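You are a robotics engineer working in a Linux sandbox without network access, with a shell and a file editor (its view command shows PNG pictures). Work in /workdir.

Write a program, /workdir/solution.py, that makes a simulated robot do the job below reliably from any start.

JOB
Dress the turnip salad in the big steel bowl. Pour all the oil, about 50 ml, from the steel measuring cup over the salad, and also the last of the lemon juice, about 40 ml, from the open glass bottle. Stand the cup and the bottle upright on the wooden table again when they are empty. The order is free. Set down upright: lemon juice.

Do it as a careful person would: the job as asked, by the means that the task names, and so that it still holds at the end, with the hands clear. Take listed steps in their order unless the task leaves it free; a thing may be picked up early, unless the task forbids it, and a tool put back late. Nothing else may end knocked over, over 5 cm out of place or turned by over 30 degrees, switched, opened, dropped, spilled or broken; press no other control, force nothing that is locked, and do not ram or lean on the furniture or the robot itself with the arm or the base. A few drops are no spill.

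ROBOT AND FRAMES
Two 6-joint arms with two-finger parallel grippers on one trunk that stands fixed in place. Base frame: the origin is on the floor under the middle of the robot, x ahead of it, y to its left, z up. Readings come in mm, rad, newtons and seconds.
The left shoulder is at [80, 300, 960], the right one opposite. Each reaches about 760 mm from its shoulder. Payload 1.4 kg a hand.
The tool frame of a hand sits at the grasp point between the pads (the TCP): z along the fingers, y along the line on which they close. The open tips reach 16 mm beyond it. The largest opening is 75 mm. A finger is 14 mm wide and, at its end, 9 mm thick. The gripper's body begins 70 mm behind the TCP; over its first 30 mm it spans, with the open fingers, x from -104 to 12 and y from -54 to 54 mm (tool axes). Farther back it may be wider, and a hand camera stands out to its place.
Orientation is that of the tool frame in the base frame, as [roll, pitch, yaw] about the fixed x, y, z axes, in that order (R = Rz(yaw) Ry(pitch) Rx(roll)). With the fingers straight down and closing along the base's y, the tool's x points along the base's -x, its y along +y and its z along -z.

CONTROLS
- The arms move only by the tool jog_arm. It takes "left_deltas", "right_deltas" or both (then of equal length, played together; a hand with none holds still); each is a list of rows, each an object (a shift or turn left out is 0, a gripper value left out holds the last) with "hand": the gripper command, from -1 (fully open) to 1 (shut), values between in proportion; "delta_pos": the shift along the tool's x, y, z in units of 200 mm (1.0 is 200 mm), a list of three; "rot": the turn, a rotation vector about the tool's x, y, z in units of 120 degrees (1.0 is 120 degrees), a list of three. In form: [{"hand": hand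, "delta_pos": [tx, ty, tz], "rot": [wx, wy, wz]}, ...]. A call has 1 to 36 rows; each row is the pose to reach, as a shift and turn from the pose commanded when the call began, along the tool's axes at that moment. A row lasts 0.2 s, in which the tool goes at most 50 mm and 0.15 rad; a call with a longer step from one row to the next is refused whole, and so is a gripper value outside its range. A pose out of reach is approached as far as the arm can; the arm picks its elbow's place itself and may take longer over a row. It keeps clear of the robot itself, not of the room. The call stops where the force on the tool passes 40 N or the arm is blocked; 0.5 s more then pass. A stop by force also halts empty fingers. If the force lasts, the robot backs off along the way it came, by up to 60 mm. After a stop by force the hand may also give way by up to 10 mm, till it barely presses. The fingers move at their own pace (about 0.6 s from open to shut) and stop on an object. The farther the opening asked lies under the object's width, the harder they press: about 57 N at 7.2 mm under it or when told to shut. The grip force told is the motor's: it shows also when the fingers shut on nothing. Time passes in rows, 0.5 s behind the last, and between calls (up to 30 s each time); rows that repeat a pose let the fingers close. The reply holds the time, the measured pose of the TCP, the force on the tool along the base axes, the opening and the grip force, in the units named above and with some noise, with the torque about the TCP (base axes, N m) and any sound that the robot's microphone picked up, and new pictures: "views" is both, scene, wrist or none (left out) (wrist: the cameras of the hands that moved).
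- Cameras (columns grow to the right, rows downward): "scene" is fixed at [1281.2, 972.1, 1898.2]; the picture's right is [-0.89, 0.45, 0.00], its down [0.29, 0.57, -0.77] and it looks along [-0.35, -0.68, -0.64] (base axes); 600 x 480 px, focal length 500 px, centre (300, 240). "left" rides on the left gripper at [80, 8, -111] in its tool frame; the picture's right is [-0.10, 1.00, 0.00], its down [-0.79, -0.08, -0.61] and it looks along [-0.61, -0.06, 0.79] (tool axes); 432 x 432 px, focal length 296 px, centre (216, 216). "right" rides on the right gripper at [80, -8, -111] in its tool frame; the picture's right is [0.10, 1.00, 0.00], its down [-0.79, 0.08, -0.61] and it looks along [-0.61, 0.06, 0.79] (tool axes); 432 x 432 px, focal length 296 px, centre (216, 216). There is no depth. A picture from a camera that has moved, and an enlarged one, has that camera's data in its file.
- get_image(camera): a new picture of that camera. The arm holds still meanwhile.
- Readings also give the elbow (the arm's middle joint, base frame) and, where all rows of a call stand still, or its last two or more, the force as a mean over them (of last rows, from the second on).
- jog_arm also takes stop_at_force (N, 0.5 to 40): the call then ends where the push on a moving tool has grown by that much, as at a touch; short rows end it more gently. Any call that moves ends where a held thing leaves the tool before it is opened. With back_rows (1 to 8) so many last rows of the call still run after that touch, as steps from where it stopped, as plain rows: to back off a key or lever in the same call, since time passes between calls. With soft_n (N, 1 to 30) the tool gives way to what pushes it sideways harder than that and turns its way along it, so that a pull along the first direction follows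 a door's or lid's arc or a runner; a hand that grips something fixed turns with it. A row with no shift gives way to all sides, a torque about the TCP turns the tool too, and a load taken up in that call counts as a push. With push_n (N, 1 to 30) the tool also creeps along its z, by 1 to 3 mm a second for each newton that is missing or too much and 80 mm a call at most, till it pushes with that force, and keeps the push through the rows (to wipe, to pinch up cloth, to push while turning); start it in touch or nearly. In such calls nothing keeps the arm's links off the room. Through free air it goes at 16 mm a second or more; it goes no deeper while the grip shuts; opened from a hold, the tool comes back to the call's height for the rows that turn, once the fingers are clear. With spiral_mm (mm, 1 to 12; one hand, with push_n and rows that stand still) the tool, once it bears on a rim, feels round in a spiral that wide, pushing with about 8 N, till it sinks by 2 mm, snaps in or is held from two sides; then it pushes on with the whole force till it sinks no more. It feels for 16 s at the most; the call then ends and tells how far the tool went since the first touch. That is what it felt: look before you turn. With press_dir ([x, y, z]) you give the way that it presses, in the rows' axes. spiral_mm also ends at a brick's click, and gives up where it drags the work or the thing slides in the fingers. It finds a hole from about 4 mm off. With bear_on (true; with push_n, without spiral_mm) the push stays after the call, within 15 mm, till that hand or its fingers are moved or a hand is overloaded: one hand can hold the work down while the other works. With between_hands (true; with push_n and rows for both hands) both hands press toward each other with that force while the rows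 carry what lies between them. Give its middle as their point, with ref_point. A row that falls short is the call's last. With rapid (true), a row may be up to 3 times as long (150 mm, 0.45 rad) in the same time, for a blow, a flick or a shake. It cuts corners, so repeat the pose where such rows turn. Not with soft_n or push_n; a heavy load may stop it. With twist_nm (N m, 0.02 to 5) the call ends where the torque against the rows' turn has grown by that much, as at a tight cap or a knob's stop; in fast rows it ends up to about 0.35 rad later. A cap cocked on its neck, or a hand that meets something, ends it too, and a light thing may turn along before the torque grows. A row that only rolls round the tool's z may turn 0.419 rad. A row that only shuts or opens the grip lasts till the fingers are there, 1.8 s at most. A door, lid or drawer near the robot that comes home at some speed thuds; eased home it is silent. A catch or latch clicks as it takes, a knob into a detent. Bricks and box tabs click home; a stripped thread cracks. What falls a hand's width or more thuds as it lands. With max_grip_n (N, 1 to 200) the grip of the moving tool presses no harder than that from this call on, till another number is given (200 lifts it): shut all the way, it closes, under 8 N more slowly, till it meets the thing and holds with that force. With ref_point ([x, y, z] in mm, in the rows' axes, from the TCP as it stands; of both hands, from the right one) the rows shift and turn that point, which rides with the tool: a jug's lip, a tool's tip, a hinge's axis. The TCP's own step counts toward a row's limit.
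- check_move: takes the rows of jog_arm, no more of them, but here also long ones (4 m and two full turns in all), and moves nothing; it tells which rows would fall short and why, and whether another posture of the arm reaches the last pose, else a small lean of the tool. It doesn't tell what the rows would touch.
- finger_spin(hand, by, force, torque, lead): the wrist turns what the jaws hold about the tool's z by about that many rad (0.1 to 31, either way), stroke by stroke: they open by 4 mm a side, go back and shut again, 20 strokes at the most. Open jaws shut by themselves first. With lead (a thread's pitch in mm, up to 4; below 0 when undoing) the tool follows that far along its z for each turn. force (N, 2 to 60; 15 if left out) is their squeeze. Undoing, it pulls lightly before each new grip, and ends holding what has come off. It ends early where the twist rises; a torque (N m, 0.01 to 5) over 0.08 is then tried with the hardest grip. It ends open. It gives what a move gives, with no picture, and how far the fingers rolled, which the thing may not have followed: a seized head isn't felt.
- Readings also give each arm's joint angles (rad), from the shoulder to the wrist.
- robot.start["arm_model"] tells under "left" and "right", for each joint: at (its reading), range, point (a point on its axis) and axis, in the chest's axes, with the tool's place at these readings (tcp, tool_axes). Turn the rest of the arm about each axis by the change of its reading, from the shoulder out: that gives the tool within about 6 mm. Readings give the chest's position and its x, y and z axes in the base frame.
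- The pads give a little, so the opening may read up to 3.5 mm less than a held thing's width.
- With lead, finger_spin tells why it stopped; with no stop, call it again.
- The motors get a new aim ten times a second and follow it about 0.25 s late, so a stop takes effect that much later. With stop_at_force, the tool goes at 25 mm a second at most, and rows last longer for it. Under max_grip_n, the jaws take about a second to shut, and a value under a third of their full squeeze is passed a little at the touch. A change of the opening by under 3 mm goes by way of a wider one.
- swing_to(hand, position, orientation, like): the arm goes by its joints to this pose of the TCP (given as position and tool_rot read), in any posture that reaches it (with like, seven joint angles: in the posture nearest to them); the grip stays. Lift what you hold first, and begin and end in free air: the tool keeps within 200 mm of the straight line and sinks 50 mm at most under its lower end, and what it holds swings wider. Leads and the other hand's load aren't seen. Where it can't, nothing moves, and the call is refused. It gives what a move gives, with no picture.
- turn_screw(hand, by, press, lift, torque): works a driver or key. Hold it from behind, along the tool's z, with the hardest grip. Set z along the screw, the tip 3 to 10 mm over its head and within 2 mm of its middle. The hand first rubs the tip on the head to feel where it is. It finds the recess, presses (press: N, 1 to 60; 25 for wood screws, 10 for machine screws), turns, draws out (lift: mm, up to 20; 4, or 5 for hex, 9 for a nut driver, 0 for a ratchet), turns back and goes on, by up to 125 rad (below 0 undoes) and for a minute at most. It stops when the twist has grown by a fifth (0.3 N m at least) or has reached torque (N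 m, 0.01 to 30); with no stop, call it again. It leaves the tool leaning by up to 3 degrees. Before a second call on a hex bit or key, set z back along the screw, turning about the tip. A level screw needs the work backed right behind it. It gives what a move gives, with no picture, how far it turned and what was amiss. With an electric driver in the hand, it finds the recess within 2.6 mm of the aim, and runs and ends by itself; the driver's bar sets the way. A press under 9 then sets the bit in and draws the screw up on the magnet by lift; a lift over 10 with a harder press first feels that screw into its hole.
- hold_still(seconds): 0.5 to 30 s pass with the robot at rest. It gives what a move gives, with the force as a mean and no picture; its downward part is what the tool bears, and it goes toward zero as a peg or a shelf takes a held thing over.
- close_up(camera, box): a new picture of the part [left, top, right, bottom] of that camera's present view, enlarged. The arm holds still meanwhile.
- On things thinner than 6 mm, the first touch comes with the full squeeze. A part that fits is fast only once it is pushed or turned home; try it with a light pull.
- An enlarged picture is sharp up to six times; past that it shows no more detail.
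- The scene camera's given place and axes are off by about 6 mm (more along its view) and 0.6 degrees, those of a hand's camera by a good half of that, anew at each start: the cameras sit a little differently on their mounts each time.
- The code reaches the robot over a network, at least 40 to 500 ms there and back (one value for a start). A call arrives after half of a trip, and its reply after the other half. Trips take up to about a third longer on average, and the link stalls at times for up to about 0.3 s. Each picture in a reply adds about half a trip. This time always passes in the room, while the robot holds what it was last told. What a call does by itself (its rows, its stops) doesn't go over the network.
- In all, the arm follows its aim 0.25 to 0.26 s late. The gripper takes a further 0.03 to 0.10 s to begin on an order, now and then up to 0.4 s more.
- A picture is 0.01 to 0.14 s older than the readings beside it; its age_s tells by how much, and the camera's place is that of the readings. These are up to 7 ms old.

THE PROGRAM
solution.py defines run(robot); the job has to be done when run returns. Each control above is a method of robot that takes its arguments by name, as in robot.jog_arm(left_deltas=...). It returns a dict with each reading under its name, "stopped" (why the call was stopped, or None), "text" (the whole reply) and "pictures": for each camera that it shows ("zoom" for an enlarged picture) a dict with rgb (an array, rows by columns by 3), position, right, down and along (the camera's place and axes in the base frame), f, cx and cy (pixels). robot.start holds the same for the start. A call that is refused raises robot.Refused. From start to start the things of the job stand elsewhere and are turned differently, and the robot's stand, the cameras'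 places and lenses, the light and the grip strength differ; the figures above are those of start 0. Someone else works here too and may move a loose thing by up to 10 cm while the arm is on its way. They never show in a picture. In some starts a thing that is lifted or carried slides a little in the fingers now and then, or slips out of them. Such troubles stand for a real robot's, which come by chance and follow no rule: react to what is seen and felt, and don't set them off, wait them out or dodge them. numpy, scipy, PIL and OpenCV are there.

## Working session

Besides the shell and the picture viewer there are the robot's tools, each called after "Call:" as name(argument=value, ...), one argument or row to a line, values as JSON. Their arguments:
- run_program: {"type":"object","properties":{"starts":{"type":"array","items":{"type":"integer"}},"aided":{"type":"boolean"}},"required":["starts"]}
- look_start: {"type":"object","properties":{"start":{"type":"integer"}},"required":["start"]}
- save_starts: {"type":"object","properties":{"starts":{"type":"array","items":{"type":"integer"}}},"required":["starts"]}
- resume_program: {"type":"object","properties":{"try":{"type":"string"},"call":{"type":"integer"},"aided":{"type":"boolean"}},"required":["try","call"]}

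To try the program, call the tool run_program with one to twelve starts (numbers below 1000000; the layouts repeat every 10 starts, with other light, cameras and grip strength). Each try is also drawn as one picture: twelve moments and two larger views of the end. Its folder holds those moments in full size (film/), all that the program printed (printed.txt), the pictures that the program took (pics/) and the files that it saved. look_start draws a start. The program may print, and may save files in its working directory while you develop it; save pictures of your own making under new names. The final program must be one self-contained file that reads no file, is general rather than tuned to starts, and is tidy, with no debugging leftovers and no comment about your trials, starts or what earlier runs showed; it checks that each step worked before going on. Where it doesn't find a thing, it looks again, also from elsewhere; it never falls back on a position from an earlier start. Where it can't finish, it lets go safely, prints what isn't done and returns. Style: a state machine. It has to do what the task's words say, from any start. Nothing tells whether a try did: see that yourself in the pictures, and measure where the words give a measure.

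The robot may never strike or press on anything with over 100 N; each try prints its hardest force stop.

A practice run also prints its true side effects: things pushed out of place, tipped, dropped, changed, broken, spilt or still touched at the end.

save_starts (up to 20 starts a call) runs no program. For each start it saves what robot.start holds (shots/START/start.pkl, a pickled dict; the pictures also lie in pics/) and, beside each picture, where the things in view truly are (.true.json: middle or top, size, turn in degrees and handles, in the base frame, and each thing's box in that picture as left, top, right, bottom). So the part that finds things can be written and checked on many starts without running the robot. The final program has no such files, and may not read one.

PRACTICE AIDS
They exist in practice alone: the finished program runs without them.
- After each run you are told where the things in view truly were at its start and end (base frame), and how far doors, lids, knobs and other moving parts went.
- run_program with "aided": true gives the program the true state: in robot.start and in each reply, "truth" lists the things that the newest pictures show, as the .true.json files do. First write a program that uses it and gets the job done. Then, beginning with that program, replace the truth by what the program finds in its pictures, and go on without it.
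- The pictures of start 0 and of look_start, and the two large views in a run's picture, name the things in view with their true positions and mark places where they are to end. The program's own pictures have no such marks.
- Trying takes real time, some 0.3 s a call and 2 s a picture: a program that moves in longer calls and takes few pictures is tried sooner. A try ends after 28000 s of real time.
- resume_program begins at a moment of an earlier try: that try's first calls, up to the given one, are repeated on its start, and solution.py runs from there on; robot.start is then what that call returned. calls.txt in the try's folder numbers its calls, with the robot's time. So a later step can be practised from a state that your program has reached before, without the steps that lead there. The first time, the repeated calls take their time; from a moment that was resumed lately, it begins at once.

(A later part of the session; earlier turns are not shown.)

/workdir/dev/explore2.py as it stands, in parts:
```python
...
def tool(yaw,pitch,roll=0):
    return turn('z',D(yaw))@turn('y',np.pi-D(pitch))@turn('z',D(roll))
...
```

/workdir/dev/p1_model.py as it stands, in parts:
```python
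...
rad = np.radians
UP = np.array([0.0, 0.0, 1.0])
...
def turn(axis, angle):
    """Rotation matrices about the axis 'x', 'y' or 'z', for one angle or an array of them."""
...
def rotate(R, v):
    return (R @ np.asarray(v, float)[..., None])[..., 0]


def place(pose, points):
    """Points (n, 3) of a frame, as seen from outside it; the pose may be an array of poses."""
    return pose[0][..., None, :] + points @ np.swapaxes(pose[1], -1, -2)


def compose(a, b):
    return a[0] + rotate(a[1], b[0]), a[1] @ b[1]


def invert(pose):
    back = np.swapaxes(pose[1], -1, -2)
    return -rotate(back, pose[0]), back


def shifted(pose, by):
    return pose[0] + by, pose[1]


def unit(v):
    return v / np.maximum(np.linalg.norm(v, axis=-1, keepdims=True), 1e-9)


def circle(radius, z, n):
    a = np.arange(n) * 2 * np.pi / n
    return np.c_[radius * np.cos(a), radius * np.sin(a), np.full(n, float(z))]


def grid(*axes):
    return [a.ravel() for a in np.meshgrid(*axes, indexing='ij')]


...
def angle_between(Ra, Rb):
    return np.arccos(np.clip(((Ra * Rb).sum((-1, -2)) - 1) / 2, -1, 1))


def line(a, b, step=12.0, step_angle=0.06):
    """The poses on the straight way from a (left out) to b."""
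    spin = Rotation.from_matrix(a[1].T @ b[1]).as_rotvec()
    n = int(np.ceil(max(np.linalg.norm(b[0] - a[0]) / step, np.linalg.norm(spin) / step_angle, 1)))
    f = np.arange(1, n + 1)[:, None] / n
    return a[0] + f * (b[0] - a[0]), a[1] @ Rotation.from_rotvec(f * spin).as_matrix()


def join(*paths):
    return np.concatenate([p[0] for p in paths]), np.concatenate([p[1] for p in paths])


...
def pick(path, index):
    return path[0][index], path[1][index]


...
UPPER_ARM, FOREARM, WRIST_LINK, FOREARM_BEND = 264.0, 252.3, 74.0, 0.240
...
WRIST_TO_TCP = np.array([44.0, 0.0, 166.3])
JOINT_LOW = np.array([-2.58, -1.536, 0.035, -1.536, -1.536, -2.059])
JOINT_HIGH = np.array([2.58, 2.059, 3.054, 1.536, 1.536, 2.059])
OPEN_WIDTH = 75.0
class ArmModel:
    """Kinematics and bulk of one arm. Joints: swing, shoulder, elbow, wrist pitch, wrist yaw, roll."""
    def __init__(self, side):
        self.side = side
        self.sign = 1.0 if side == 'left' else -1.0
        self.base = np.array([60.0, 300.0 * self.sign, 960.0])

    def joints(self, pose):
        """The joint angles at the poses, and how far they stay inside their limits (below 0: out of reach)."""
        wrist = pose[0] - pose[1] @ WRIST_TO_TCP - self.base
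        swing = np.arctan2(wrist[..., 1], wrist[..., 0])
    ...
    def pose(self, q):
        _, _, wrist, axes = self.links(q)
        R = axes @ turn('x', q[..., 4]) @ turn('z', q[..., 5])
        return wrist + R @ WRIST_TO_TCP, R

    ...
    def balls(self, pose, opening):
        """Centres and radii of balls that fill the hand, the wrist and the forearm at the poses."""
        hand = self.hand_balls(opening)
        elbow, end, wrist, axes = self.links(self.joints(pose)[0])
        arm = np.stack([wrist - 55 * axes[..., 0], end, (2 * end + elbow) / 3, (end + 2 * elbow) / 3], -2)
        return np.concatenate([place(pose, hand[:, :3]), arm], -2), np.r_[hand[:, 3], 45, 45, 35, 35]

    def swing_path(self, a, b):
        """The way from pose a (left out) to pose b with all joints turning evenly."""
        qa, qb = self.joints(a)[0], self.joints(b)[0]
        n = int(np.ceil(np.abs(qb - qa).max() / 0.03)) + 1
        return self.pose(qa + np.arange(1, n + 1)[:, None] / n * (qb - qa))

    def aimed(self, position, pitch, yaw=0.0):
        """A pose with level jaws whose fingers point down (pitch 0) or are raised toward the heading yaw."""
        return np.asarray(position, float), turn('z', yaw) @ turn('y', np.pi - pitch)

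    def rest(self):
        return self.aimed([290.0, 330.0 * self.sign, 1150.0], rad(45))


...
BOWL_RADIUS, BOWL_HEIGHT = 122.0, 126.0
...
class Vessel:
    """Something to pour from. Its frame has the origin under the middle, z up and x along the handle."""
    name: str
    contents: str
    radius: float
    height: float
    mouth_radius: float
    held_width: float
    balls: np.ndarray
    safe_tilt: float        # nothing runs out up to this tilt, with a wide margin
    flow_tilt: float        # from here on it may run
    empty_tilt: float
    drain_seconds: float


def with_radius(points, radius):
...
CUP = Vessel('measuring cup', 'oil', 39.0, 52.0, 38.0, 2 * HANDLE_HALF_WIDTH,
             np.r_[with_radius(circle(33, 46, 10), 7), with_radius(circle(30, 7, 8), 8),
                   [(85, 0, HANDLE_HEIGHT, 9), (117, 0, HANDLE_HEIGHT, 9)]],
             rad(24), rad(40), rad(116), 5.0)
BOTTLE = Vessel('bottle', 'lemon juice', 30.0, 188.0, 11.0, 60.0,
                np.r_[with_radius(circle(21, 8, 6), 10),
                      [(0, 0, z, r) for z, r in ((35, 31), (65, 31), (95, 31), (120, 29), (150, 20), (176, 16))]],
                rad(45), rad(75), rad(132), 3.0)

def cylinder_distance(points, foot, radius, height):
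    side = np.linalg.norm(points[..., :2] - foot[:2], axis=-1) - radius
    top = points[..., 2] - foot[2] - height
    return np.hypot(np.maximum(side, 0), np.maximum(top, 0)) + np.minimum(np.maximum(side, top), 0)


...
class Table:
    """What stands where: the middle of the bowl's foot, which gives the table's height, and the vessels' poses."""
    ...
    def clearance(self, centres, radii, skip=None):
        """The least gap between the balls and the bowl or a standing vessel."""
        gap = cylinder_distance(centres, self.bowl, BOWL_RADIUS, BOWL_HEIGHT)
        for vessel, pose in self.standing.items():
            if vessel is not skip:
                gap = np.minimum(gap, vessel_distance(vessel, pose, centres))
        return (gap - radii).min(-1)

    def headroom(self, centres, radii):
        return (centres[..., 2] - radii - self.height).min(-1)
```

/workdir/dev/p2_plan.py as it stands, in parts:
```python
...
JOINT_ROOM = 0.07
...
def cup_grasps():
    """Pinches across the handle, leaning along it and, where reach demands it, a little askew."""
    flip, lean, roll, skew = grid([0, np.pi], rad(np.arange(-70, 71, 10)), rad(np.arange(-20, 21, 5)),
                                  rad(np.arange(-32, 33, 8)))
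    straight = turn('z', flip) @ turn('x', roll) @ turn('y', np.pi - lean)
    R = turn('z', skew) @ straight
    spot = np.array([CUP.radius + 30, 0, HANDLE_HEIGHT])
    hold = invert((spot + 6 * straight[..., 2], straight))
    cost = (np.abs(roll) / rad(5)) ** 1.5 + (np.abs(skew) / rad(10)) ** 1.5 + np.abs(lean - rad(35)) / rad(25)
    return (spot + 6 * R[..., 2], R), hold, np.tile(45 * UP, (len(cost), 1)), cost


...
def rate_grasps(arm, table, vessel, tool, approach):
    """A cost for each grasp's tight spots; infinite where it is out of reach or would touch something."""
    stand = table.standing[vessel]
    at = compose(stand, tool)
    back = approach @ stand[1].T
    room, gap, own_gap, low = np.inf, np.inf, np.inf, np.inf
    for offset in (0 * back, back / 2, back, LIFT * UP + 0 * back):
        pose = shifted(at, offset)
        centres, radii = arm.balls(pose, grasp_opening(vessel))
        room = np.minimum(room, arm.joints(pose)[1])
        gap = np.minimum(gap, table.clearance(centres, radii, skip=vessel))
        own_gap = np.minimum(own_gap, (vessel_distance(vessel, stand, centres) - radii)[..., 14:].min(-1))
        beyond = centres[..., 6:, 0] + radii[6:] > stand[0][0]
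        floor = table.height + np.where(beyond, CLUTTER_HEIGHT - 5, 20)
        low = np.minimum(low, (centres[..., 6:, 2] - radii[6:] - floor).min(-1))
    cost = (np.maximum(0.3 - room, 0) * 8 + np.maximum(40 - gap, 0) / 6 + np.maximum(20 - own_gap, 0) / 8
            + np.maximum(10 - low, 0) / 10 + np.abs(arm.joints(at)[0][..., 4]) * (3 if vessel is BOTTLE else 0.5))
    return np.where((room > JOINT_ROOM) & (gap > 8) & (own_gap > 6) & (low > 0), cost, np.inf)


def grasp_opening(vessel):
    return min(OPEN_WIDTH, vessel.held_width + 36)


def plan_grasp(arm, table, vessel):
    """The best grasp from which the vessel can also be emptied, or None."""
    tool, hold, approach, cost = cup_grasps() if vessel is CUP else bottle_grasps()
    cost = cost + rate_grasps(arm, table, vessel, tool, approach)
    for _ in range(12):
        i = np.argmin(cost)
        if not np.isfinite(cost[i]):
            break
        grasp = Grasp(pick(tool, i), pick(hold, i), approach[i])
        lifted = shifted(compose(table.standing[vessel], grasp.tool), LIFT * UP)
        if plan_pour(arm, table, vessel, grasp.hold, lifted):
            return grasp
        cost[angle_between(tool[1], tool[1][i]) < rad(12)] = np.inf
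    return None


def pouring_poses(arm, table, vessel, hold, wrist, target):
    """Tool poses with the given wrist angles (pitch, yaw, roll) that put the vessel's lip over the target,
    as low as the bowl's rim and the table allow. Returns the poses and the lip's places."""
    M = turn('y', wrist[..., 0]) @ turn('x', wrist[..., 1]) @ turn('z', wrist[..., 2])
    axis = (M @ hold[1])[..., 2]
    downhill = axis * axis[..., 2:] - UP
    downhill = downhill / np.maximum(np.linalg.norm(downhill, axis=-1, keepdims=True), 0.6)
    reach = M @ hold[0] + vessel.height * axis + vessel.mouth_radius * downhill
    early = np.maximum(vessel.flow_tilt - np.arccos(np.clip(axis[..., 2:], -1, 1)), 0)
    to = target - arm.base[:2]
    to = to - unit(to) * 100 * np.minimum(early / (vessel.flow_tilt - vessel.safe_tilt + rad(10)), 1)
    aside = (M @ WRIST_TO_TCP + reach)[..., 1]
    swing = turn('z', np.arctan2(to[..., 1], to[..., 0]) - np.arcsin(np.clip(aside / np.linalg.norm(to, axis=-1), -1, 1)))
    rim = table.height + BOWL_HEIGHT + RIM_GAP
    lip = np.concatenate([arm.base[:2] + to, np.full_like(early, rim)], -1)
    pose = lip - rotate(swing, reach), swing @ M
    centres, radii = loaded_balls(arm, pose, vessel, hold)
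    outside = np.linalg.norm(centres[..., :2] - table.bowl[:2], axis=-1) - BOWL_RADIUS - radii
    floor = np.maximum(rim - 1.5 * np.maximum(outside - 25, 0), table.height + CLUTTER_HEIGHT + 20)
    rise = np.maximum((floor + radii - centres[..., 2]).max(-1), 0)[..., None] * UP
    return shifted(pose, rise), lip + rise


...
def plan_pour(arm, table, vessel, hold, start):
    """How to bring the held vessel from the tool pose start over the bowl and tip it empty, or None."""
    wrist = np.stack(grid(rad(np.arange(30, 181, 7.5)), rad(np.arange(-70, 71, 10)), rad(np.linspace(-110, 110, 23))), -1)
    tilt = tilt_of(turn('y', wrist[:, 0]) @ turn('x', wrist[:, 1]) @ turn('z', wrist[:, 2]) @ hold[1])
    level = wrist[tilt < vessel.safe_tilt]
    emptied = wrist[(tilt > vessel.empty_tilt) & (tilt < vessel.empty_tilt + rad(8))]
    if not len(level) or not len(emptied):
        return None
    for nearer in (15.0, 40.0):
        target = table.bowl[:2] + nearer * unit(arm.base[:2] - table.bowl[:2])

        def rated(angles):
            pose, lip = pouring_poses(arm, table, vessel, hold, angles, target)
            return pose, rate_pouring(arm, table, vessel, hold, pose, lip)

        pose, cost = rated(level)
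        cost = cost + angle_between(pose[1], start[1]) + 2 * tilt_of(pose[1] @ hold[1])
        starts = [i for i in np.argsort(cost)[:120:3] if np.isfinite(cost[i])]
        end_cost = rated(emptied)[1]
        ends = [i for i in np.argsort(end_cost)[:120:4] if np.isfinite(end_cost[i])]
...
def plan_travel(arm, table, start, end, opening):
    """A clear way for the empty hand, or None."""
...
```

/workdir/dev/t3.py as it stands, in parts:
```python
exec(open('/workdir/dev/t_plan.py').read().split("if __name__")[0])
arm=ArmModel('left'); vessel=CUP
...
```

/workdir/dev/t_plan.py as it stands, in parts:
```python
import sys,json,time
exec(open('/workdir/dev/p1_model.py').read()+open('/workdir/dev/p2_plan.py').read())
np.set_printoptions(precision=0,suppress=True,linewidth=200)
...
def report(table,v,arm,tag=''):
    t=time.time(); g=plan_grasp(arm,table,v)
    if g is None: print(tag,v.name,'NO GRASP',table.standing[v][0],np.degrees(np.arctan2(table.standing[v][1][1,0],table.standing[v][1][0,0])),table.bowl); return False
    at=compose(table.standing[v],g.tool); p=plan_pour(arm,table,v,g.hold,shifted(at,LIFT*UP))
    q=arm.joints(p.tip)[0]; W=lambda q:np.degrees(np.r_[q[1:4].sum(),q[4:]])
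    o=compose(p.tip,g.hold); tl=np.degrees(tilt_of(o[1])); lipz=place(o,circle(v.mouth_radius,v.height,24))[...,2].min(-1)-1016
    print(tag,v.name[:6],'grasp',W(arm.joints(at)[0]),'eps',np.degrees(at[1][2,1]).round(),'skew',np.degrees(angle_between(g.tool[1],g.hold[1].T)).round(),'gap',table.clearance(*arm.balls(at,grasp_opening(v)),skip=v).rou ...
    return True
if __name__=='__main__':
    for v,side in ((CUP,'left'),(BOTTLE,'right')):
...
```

View /workdir/v/a.png

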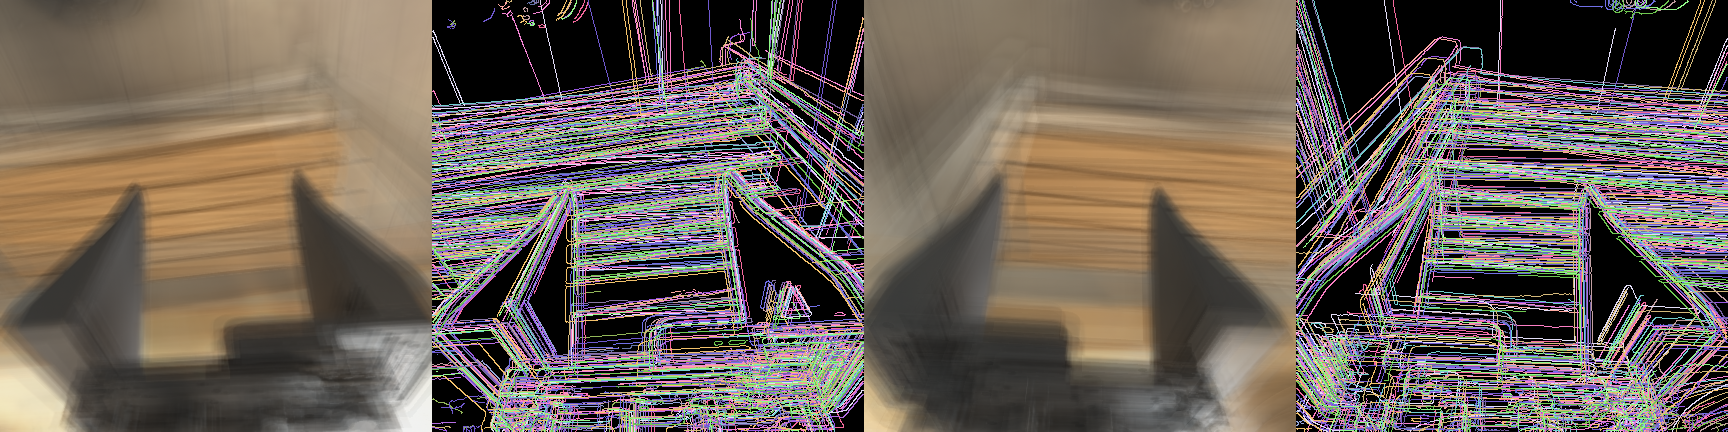

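```bash
cd /workdir
python3 - <<'EOF'
s=open('dev/p1_model.py').read()
s=s.replace('''        self.base = np.array([60.0, 300.0 * self.sign, 960.0])
''','''        self.base = np.array([60.0, 300.0 * self.sign, 960.0])
        along = unit(np.array([-0.61, -0.06 * self.sign, 0.79]))
        right = unit(np.cross([-0.79, -0.08 * self.sign, -0.61], along))
        self.camera = np.array([80.0, 8.0 * self.sign, -111.0]), np.c_[right, np.cross(along, right), along]
''')
s=s.replace('''    def swing_path(self''','''    def in_view(self, local):
        """Whether points, given in the hand camera's frame, lie in its picture and clear of the open fingers."""
        depth = np.maximum(local[..., 2], 1.0)
        u, v = self.sign * local[..., 0] / depth, local[..., 1] / depth
        above = v < -0.14 - 0.05 * u + 0.85 * np.maximum(np.abs(u) - 0.33, 0)
        between = (np.abs(u - 0.015 - 0.06 * v) < 0.215 + 0.03 * v) & (v < 0.33)
        return (np.abs(u) < 0.72) & (v > -0.72) & (above | between) & (local[..., 2] > 20)

    def swing_path(self''')
s=s.replace("rad(24), rad(40), rad(116), 5.0)","rad(20), rad(33), rad(116), 5.0)").replace("rad(45), rad(75), rad(132), 3.0)","rad(45), rad(75), rad(134), 3.0)")
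open('dev/p1_model.py','w').write(s)
s=open('dev/p2_plan.py').read()
s+='''

def best_look(arm, table, poses, points, gap, cost=0.0):
    """Of the poses, the one from which the hand camera shows the points best, keeping the gap to everything."""
    local = place(invert(compose(poses, arm.camera)), points)
    centres, radii = arm.balls(poses, OPEN_WIDTH)
    room, clear = arm.joints(poses)[1], table.clearance(centres, radii)
    # The hand's true aim is off by some degrees, so the points should stay in view with the camera nodding.
    seen = np.mean([arm.in_view(local @ turn('x', nod)).mean(-1) for nod in rad([-6, 0, 6])], axis=0)
    cost = cost + 12 * (1 - seen) + np.linalg.norm(local, axis=-1).mean(-1) / 100 + np.maximum(0.2 - room, 0) * 8
    usable = (room > JOINT_ROOM) & (clear > gap) & (table.headroom(centres, radii) > 35) & (seen > 0.5)
    return pick(poses, np.argmin(np.where(usable, cost, np.inf))) if usable.any() else None


def plan_overview(arm, table, points, aside=0.0):
    """A pose high over everything from which to look at the points, turned by aside from the straight way."""
    middle = points.mean(0)
    distance, slope, veer = grid(np.arange(200, 481, 35), rad(np.arange(20, 71, 5)), rad(np.arange(-30, 31, 15)))
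    heading = turn('z', np.arctan2(*(middle - arm.base)[1::-1]) + aside + veer)
    eye = middle - distance[:, None] * (heading @ turn('y', slope))[..., 0]
    R = heading @ turn('y', np.pi / 2 + slope + rad(19))
    poses = eye - R @ arm.camera[0], R
    high = table.headroom(*arm.balls(poses, OPEN_WIDTH)) > BOTTLE.height + 20
    if not high.any():
        return None
    return best_look(arm, table, pick(poses, high), points, 30, (np.abs(veer) - 2 * slope)[high])


def plan_close_look(arm, table, at, points):
    """A pose near the grasp, and turned like it, from which to measure the vessel."""
    back, up = grid(np.arange(-60, 161, 15), np.arange(0, 121, 10))
    facing = unit((at[1] @ arm.camera[1])[:, 2] * [1, 1, 0])
    shift = up[:, None] * UP - back[:, None] * facing
    poses = at[0] + shift, np.tile(at[1], (len(up), 1, 1))
    return best_look(arm, table, poses, points, 25, np.linalg.norm(shift, axis=1) / 100)
'''
s=s.replace('''def grasp_opening(vessel):
    return min(OPEN_WIDTH, vessel.held_width + 36)


''','').replace('grasp_opening(vessel)','OPEN_WIDTH')
old=s[s.index("    early = np.maximum(vessel.flow_tilt"):s.index("    aside = (M @ WRIST_TO_TCP")]
new='''    # Until the flow may start, the lip can stay back toward the shoulder, which saves reach.
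    early = vessel.flow_tilt - np.arccos(np.clip(axis[..., 2:], -1, 1))
    to = table.bowl[:2] - arm.base[:2]
    ahead = turn('z', np.arctan2(to[1], to[0]))
    back = np.maximum(np.interp(early, rad([-25, 0, 8, 25]), [0, 55, 75, 130]), nearer)
    to = to - back * unit(to) - vessel.throw * rotate(ahead, axis)[..., :2]
'''
s=s.replace(old,new).replace("hold, wrist, target):","hold, wrist, nearer):").replace("hold, angles, target)","hold, angles, nearer)")
s=s.replace("        target = table.bowl[:2] + nearer * unit(arm.base[:2] - table.bowl[:2])\n\n","").replace("for nearer in (15.0, 40.0):","for nearer in (10.0, 35.0):")
s=s.replace("put the vessel's lip over the target,\n    as low as","put the vessel's lip over the bowl,\n    nearer to the arm than its middle by so much, and as low as")
open('dev/p2_plan.py','w').write(s)
s=open('dev/p1_model.py').read()
s=s.replace("    drain_seconds: float\n","    drain_seconds: float\n    throw: float            # how far beyond the lip the stream lands\n").replace("rad(116), 5.0)","rad(116), 5.0, 5.0)").replace("rad(134), 3.0)","rad(134), 3.0, 22.0)")
open('dev/p1_model.py','w').write(s)
EOF
sed -i 's/grasp_opening(v)/75/' dev/t_plan.py
cat > dev/p4_arm.py <<'EOF'


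# ---------------------------------------------------------------- driving an arm

ROW_SECONDS, MAX_ROWS = 0.2, 36
MAX_GIVE = 0.2


class Arm(ArmModel):
    """One arm of the robot. Its joints give under load, so it tells apart the pose that is wanted (goal),
    the pose that was commanded to get there (aim) and the pose that is read (measured)."""

    def __init__(self, robot, side):
        super().__init__(side)
        self.robot = robot
        self.read(robot.start)
        self.aim = self.goal = self.measured

    def read(self, reply):
        self.measured = (np.array(reply[self.side + '_position'], float),
                         Rotation.from_euler('xyz', reply[self.side + '_tool_rot']).as_matrix())
        self.opening = reply[self.side + '_gripper_width']

    def give(self, pose):
        """By how much each joint's command lies beyond the pose."""
        return np.clip(self.joints(self.aim)[0] - self.joints(pose)[0], -MAX_GIVE, MAX_GIVE)

    def jog(self, rows, hand=None):
        """Send one call with the given poses as its rows; tells whether it ran to its end."""
        poses = [self.aim] + [pick(rows, i) for i in range(len(rows[0]))]
        rows = join(*[line(a, b, 48.0, 0.145) for a, b in zip(poses, poses[1:])])
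        shift, spin = compose(invert(self.aim), rows)
        spin = Rotation.from_matrix(spin).as_rotvec()
        deltas = [{'delta_pos': (s / 200).tolist(), 'rot': (w / rad(120)).tolist()} for s, w in zip(shift, spin)]
        if hand is not None:
            deltas = [dict(row, hand=hand) for row in deltas]
        reply = self.robot.jog_arm(**{self.side + '_deltas': deltas})
        self.read(reply)
        self.aim = pick(rows, -1)
        if reply['stopped'] or any(key.startswith(self.side + ' hand out of reach') for key in reply):
            self.aim = self.goal = self.measured
            return False
        return True

    def follow(self, path, speed=160.0, spin=0.55, rows_per_call=MAX_ROWS - 6, adapt=True):
        """Go smoothly along the path; speed (mm/s) and spin (rad/s) may also be given for each of its poses.
        With adapt, each call makes up for the give that the joints showed at the end of the last one."""
        p, R = np.vstack([self.goal[0], path[0]]), np.concatenate([self.goal[1][None], path[1]])
        seconds = np.maximum(np.linalg.norm(np.diff(p, axis=0), axis=1) / speed, angle_between(R[:-1], R[1:]) / spin)
        clock = np.r_[0, np.cumsum(seconds + 1e-6)]
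        calls = int(np.ceil(clock[-1] / (ROW_SECONDS * (rows_per_call - 2))))
        n = int(np.ceil(clock[-1] / calls / ROW_SECONDS)) + 2
        pace = np.minimum(np.minimum(np.arange(1, n + 1), np.arange(n, 0, -1)) / 3, 1)
        for call in range(calls):
            index = np.interp((call + np.cumsum(pace) / pace.sum()) / calls * clock[-1], clock, np.arange(len(clock)))
            i = np.minimum(index.astype(int), len(p) - 2)
            f = (index - i)[:, None]
            step = Rotation.from_matrix(np.swapaxes(R[i], 1, 2) @ R[i + 1]).as_rotvec()
            rows = p[i] + f * (p[i + 1] - p[i]), R[i] @ Rotation.from_rotvec(f * step).as_matrix()
            give = self.give(self.goal)
            if adapt:
                give = give + np.minimum(np.arange(1, n + 1) / min(n, 5), 1)[:, None] * (self.give(self.measured) - give)
            q = np.clip(self.joints(rows)[0] + give, JOINT_LOW + 0.015, JOINT_HIGH - 0.015)
            q[:, 2] = np.maximum(q[:, 2], FOREARM_BEND + 0.1)
            if not self.jog(self.pose(q)):
                return False
            self.goal = pick(rows, -1)
        return True

    def go(self, pose, **options):
        return self.follow(line(self.goal, pose), **options)

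    def miss(self):
        return np.linalg.norm(self.goal[0] - self.measured[0])

    def settle(self, within=1.5):
        """Take out what sag and friction leave between the tool and its goal."""
        for _ in range(4):
            if self.miss() < within or not self.go(self.goal):
                break
        return self.miss() < within + 5

    def grip(self, shut):
        self.jog(pick(line(self.aim, self.aim), [0] * 4), hand=1.0 if shut else -1.0)
EOF
python3 dev/t_plan.py | cut -c1-190
cat > dev/spy.py <<'EOF'

import pickle
np.set_printoptions(precision=1,suppress=True,linewidth=200)
class Spy:
    def __init__(s,robot): s.r=robot; s.start=robot.start; s.Refused=robot.Refused; s.log=[('start',{},robot.start)]; s.truth={t['name']:t for t in robot.start.get('truth',[])}
    def __getattr__(s,name):
        def f(**kw):
            r=getattr(s.r,name)(**kw); s.log.append((name,kw,r))
            if r.get('pictures'): s.truth.update({t['name']:t for t in r.get('truth',[])})
            extra=[l for l in r['text'].split('\n') if not l.startswith(('left_','right_','chest','clock','left joints','right joints'))]
            if name=='jog_arm' and (extra or r['stopped']): print('   !!',len(s.log)-1,r['stopped'],extra)
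            return r
        return f
def table_from_truth(T):
    c=T['measuring cup']; Rc=turn('z',rad(c['yaw'])); pc=np.array(c['centre'])-43.5*Rc[:,0]; pc[2]=890
    pb=np.array(T['lemon juice bottle']['centre']); pb[2]=890
    bw=np.array(T['steel salad bowl']['centre']); bw[2]=890
    return Table(bw,{CUP:(pc,Rc),BOTTLE:(pb,np.eye(3))})
def proj(c,P):
    d=np.asarray(P,float)-c['position']; z=d@c['along']
    return np.stack([c['cx']+c['f']*(d@c['right'])/z,c['cy']+c['f']*(d@c['down'])/z],-1)
EOF
cat > dev/collect.py <<'EOF'
def run(robot):
    robot=Spy(robot); sc=robot.start['pictures']['scene']; data=[]
    def keep(tag,r,cam,arm=None):
        t=table_from_truth(robot.truth)
        data.append(dict(tag=tag,pic=r['pictures'][cam],side=arm and arm.side,tool=arm and arm.measured,bowl=t.bowl,cup=t.standing[CUP],bottle=t.standing[BOTTLE],truth=r['truth']))
        return r['pictures'][cam]
    def zoom(tag,name,c,P,arm=None,least=40):
        u=proj(c,P); H,W=c['rgb'].shape[:2]; m=(u.min(0)+u.max(0))/2; h=max((np.ptp(u,axis=0)/[W/H,1]).max()/2,least); h=min(h,H/2); hw=h*W/H
        m=np.clip(m,[hw,h],[W-hw,H-h])
        return keep(tag,robot.close_up(camera=name,box=[int(m[0]-hw),int(m[1]-h),int(m[0]+hw),int(m[1]+h)]),'zoom',arm)
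    arms={s:Arm(robot,s) for s in ('left','right')}
    table=table_from_truth(robot.truth); keep('scene',robot.start,'scene')
    box=lambda x,y,z:np.stack(grid(x,y,z),-1)
    zoom('tileL','scene',sc,box([380,760],[80,540],[890,950]))
    zoom('tileR','scene',sc,box([380,760],[-560,-80],[890,1080]))
    zoom('sbowl','scene',sc,table.bowl+circle(165,110,12))
    zoom('scup','scene',sc,table.standing[CUP][0]+circle(140,40,12))
    zoom('sbottle','scene',sc,table.standing[BOTTLE][0]+box([-40,40],[-40,40],[-30,220]))
    for a in arms.values():
        up=a.aimed(a.goal[0]+[-10,0,105],rad(5))
        a.follow(join(line(a.goal,up),a.swing_path(up,a.rest())))
    for v,arm in ((CUP,arms['left']),(BOTTLE,arms['right'])):
        def look(tag,pose):
            global table
            if pose is None: print(tag,'no pose'); return
            t=table_from_truth(robot.truth)
            path=plan_travel(arm,t,arm.goal,pose,75)
            if path is None: print(tag,'no path'); return
            arm.follow(path); c=keep(tag,robot.get_image(camera=arm.side),arm.side,arm)
            t2=table_from_truth(robot.truth)
            d=np.r_[t2.bowl-t.bowl,t2.standing[CUP][0]-t.standing[CUP][0],t2.standing[BOTTLE][0]-t.standing[BOTTLE][0]]
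            if np.abs(d).max()>3: print(tag,'MOVED',d)
            return c
        table=table_from_truth(robot.truth)
        look('hbowl',plan_overview(arm,table,table.bowl+circle(122,126,16)))
        zoom('sbowl2','scene',sc,table.bowl+circle(230,110,12))
        def pts():
            t=table_from_truth(robot.truth)
            return place(t.standing[v],np.r_[circle(39,52,10),[[70,0,50],[100,0,50],[126,0,50]]] if v is CUP else np.r_[circle(30,0,6),circle(17,165,6)])
        c=look('over'+v.name[0],plan_overview(arm,table,pts()))
        if c and v is BOTTLE: zoom('overbz',arm.side,c,table_from_truth(robot.truth).standing[v][0]+circle(50,165,8),arm)
        table=table_from_truth(robot.truth)
        g=plan_grasp(arm,table,v)
        if g is None: print('no grasp'); continue
        stand=table.standing[v]; at=compose(stand,g.tool); pre=shifted(at,stand[1]@g.approach)
        c=look('close'+v.name[0],plan_close_look(arm,table,at,pts()))
        if c and v is BOTTLE: zoom('closebz',arm.side,c,stand[0]+circle(45,165,8),arm)
        if np.linalg.norm(table_from_truth(robot.truth).standing[v][0]-stand[0])<3:
            c=look('pre'+v.name[0],pre)
            if c and v is BOTTLE: zoom('prebz',arm.side,c,stand[0]+circle(35,165,8),arm)
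        arm.follow(plan_travel(arm,table_from_truth(robot.truth),arm.goal,arm.rest(),75))
    pickle.dump(data,open('data.pkl','wb'))
EOF
cat dev/p1_model.py dev/p2_plan.py dev/p4_arm.py dev/spy.py dev/collect.py > solution.py
```

```text
0 measur grasp [133.  20.  18.] eps 0.0 skew 0.0 gap 112.0 room 0.24 | pour [120.   0.   0.] [45. 40. 70.] tilt [ 10. 119.] lip [ 67.  56.  45.  54. 116.] room 0.08 0.06 35 0.5s
1 measur grasp [151. -29. -42.] eps 0.0 skew 8.0 gap 181.0 room 0.41 | pour [135. -20. -20.] [  68.  -20. -100.] tilt [  8. 117.] lip [66. 55. 44. 36. 66.] room 0.14 0.14 37 0.8s
2 measuring cup NO GRASP [486. 299. 890.] -91.0 [618. -22. 890.]
3 measuring cup NO GRASP [469. 232. 890.] -86.0 [544. -85. 890.]
4 measur grasp [170. -49. -77.] eps 0.0 skew 8.0 gap 113.0 room 0.49 | pour [150. -40. -50.] [  68.  -70. -100.] tilt [  2. 119.] lip [65. 54. 46. 51. 74.] room 0.31 0.31 41 1.0s
5 measur grasp [169.  39.  72.] eps 0.0 skew 0.0 gap 126.0 room 0.39 | pour [135.  20.  20.] [  68.  -20. -100.] tilt [  8. 117.] lip [67. 56. 44. 38. 83.] room 0.14 0.14 40 0.8s
6 measur grasp [151.  43.  51.] eps 0.0 skew 8.0 gap 157.0 room 0.59 | pour [120.  10.  10.] [ 68.  20. 100.] tilt [ 11. 117.] lip [66. 55. 44. 36. 62.] room 0.25 0.19 39 1.1s
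7 measur grasp [147. -40. -45.] eps 0.0 skew 16.0 gap 47.0 room 0.56 | pour [128. -20. -20.] [ 68.  20. 100.] tilt [  7. 117.] lip [67. 55. 42. 44. 99.] room 0.21 0.23 24 1.1s
8 measur grasp [175.  40.  90.] eps 5.0 skew 0.0 gap 136.0 room 0.45 | pour [135.  20.  30.] [ 68. -20. -90.] tilt [  8. 116.] lip [67. 56. 44. 37. 70.] room 0.12 0.10 37 0.6s
9 measur grasp [145.  22.  28.] eps 0.0 skew 0.0 gap 55.0 room 0.58 | pour [128.   0.   0.] [  68.  -20. -100.] tilt [ 12. 117.] lip [67. 57. 46. 34. 60.] room 0.20 0.20 32 0.7s
0 bottle grasp [110.  -0.  -0.] eps 0.0 skew 0.0 gap 140.0 room 1.08 | pour [105. -10.   0.] [ 142.   70. -110.] tilt [  6. 140.] lip [82. 54. 42.] room 0.87 0.13 37 0.4s
1 bottle grasp [110.   1.   0.] eps 0.0 skew 0.0 gap 41.0 room 1.00 | pour [113.  30.  10.] [150. -70. 100.] tilt [  2. 137.] lip [78. 48. 38.] room 0.97 0.11 27 0.3s
2 bottle grasp [110.   3.   1.] eps 0.0 skew 0.0 gap 60.0 room 0.82 | pour [112.  30.  10.] [135. -70. 110.] tilt [  2. 137.] lip [80. 54. 45.] room 0.71 0.07 23 0.5s
3 bottle grasp [110.   2.   1.] eps 0.0 skew 0.0 gap 155.0 room 0.82 | pour [135.  60.  40.] [158. -70. 100.] tilt [  1. 139.] lip [79. 39. 32.] room 0.49 0.14 36 0.4s
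4 bottle grasp [113. -30. -12.] eps 0.0 skew 0.0 gap 14.0 room 1.00 | pour [112.  20.  10.] [165. -70.  90.] tilt [  2. 138.] lip [77. 44. 35.] room 0.63 0.29 33 0.4s
5 bottle grasp [112. -24.  -9.] eps 0.0 skew 0.0 gap 23.0 room 0.95 | pour [112.   0.   0.] [157. -70.  90.] tilt [  2. 135.] lip [79. 51. 41.] room 0.99 0.31 27 0.4s
6 bottle grasp [110.  -2.  -1.] eps 0.0 skew 0.0 gap 84.0 room 0.61 | pour [112.  30.  10.] [135. -70. 110.] tilt [  2. 137.] lip [80. 54. 45.] room 0.74 0.14 25 0.3s
7 bottle grasp [128. -56. -33.] eps 0.0 skew 0.0 gap 42.0 room 0.56 | pour [105.  10.  -0.] [135. -70. 110.] tilt [  6. 137.] lip [81. 57. 46.] room 0.59 0.14 19 0.3s
8 bottle grasp [110.  -3.  -1.] eps 0.0 skew 0.0 gap 63.0 room 0.87 | pour [112.  30.  10.] [142. -70. 100.] tilt [  2. 134.] lip [82. 53. 44.] room 0.85 0.25 27 0.3s
9 bottle grasp [110.  -1.  -0.] eps 0.0 skew 0.0 gap 22.0 room 0.86 | pour [120.  30.  20.] [142. -70. 100.] tilt [  7. 134.] lip [81. 51. 44.] room 0.86 0.26 26 0.3s
```

```bash
cd /workdir; python3 - <<'EOF'
s=open('dev/p2_plan.py').read()
s=s.replace("rad(np.arange(-70, 71, 10)), rad(np.arange(-20, 21, 5)),","rad(np.arange(10, 61, 5)), rad(np.arange(-20, 21, 5)),")
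s=s.replace("np.abs(lean - rad(35)) / rad(25)","np.abs(lean - rad(50)) / rad(8)")
s=s.replace("beyond = centres[..., 6:, 0] + radii[6:] > stand[0][0]","beyond = centres[..., 6:, 0] + radii[6:] > stand[0][0] + 60")
s=s.replace('''        cost[angle_between(tool[1], tool[1][i]) < rad(12)] = np.inf
''','''        cost[angle_between(hold[1], hold[1][i]) < rad(7.5)] = np.inf
''')
open('dev/p2_plan.py','w').write(s)
s=open('dev/p1_model.py').read()
s=s.replace("        gap = cylinder_distance(centres, self.bowl, BOWL_RADIUS, BOWL_HEIGHT)\n","""        width = np.interp(centres[..., 2] + radii - self.height, [0, 50, 100], [88, 108, BOWL_RADIUS])
        gap = cylinder_distance(centres, self.bowl, width, BOWL_HEIGHT)
""")
open('dev/p1_model.py','w').write(s)
EOF
python3 dev/t_plan.py | cut -c1-190 | head -10
cat > dev/t_rand.py <<'EOF'
exec(open('/workdir/dev/t_plan.py').read().split("if __name__")[0])
import io,contextlib
rs=np.random.RandomState(int(sys.argv[1])); N=int(sys.argv[2]); bad={'c':0,'b':0}
for n in range(N):
    while True:
        bw=np.array([rs.uniform(490,630),rs.uniform(-125,0),890]); Rc=turn('z',rad(rs.uniform(-130,80) if n%4 else rs.uniform(-180,180)))
        pc=np.array([rs.uniform(450,645),rs.uniform(180,400),890])-43.5*Rc[:,0]; pb=np.array([rs.uniform(460,590),rs.uniform(-445,-180),890])
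        if np.linalg.norm(pb-bw)>180 and np.linalg.norm(pc+126*Rc[:,0]-bw)>165 and np.linalg.norm(pc-bw)>200: break
    t=Table(bw,{CUP:(pc,Rc),BOTTLE:(pb,np.eye(3))})
    for v,side in ((CUP,'left'),(BOTTLE,'right')):
        f=io.StringIO()
        with contextlib.redirect_stdout(f): ok=report(t,v,ArmModel(side),n)
        if not ok: print(f.getvalue(),end=''); bad[v.name[0] if v is BOTTLE else 'c']+=1
print(bad,N)
EOF
export OMP_NUM_THREADS=1 OPENBLAS_NUM_THREADS=1; (python3 dev/t_rand.py 1 50 > /tmp/r1 & python3 dev/t_rand.py 2 50 > /tmp/r2; wait); cat /tmp/r1 /tmp/r2
```

```text
0 measur grasp [133.  20.  18.] eps 0.0 skew 0.0 gap 112.0 room 0.24 | pour [120.   0.   0.] [45. 40. 70.] tilt [ 10. 119.] lip [ 67.  56.  45.  54. 116.] room 0.08 0.06 35 0.5s
1 measur grasp [150. -42. -49.] eps 0.0 skew 0.0 gap 173.0 room 0.49 | pour [135. -30. -30.] [ 67.  20. 100.] tilt [  3. 117.] lip [67. 54. 39. 56.] room 0.29 0.29 37 1.0s
2 measur grasp [176. -50. -85.] eps 0.0 skew 24.0 gap 49.0 room 0.40 | pour [142. -40. -40.] [ 60. -60. -90.] tilt [  3. 119.] lip [65. 53. 56. 61. 84.] room 0.31 0.35 31 1.0s
3 measur grasp [168.  49.  75.] eps 0.0 skew 0.0 gap 108.0 room 0.58 | pour [120.  10.  10.] [ 68.  40. 100.] tilt [ 11. 120.] lip [66. 56. 44. 37. 70.] room 0.20 0.14 33 0.7s
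4 measur grasp [170. -49. -77.] eps 0.0 skew 8.0 gap 113.0 room 0.49 | pour [150. -40. -50.] [  68.  -70. -100.] tilt [  2. 119.] lip [65. 54. 46. 51. 74.] room 0.31 0.31 41 0.8s
5 measur grasp [167.  49.  74.] eps 0.0 skew 0.0 gap 142.0 room 0.47 | pour [135.  30.  30.] [ 68.  20. 100.] tilt [  3. 117.] lip [65. 54. 43. 41. 70.] room 0.04 0.27 41 1.0s
6 measur grasp [145.  38.  41.] eps 0.0 skew 0.0 gap 152.0 room 0.71 | pour [120.  10.  10.] [ 68.  20. 100.] tilt [ 11. 117.] lip [66. 55. 44. 36. 62.] room 0.23 0.19 38 0.9s
7 measur grasp [154. -44. -55.] eps 0.0 skew 8.0 gap 44.0 room 0.43 | pour [128. -20. -20.] [ 68.  20. 100.] tilt [  7. 117.] lip [67. 55. 42. 44. 99.] room 0.23 0.23 25 1.0s
8 measur grasp [175.  50.  83.] eps 0.0 skew 8.0 gap 158.0 room 0.50 | pour [135.  30.  30.] [ 68.  40. 100.] tilt [  3. 120.] lip [66. 55. 43. 42. 79.] room 0.05 0.21 37 0.9s
9 measur grasp [136.  27.  26.] eps 0.0 skew 0.0 gap 65.0 room 0.82 | pour [135.  10.  10.] [  68.  -20. -100.] tilt [  4. 117.] lip [67. 54. 41. 46. 99.] room 0.28 0.28 30 0.9s
2 measuring cup NO GRASP [579. 365. 890.] 15.387749290555947 [626. -86. 890.]
21 measuring cup NO GRASP [596. 265. 890.] -75.3338292985064 [ 595. -117.  890.]
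22 bottle NO GRASP [ 477. -230.  890.] 0.0 [623. -22. 890.]
38 measuring cup NO GRASP [544. 309. 890.] 6.773909791608133 [ 610. -113.  890.]
49 measuring cup NO GRASP [435. 313. 890.] 59.98409367216084 [602. -75. 890.]
{'c': 4, 'b': 1} 50
24 bottle NO GRASP [ 573. -235.  890.] 0.0 [622. -23. 890.]
30 bottle NO GRASP [ 533. -397.  890.] 0.0 [614.  -2. 890.]
37 measuring cup NO GRASP [427. 271. 890.] -54.92117120540127 [622. -55. 890.]
{'c': 1, 'b': 2} 50
```

```bash
cd /workdir; cat dev/p1_model.py dev/p2_plan.py dev/p4_arm.py dev/spy.py dev/collect.py > solution.py
```

```text
(no output)
```

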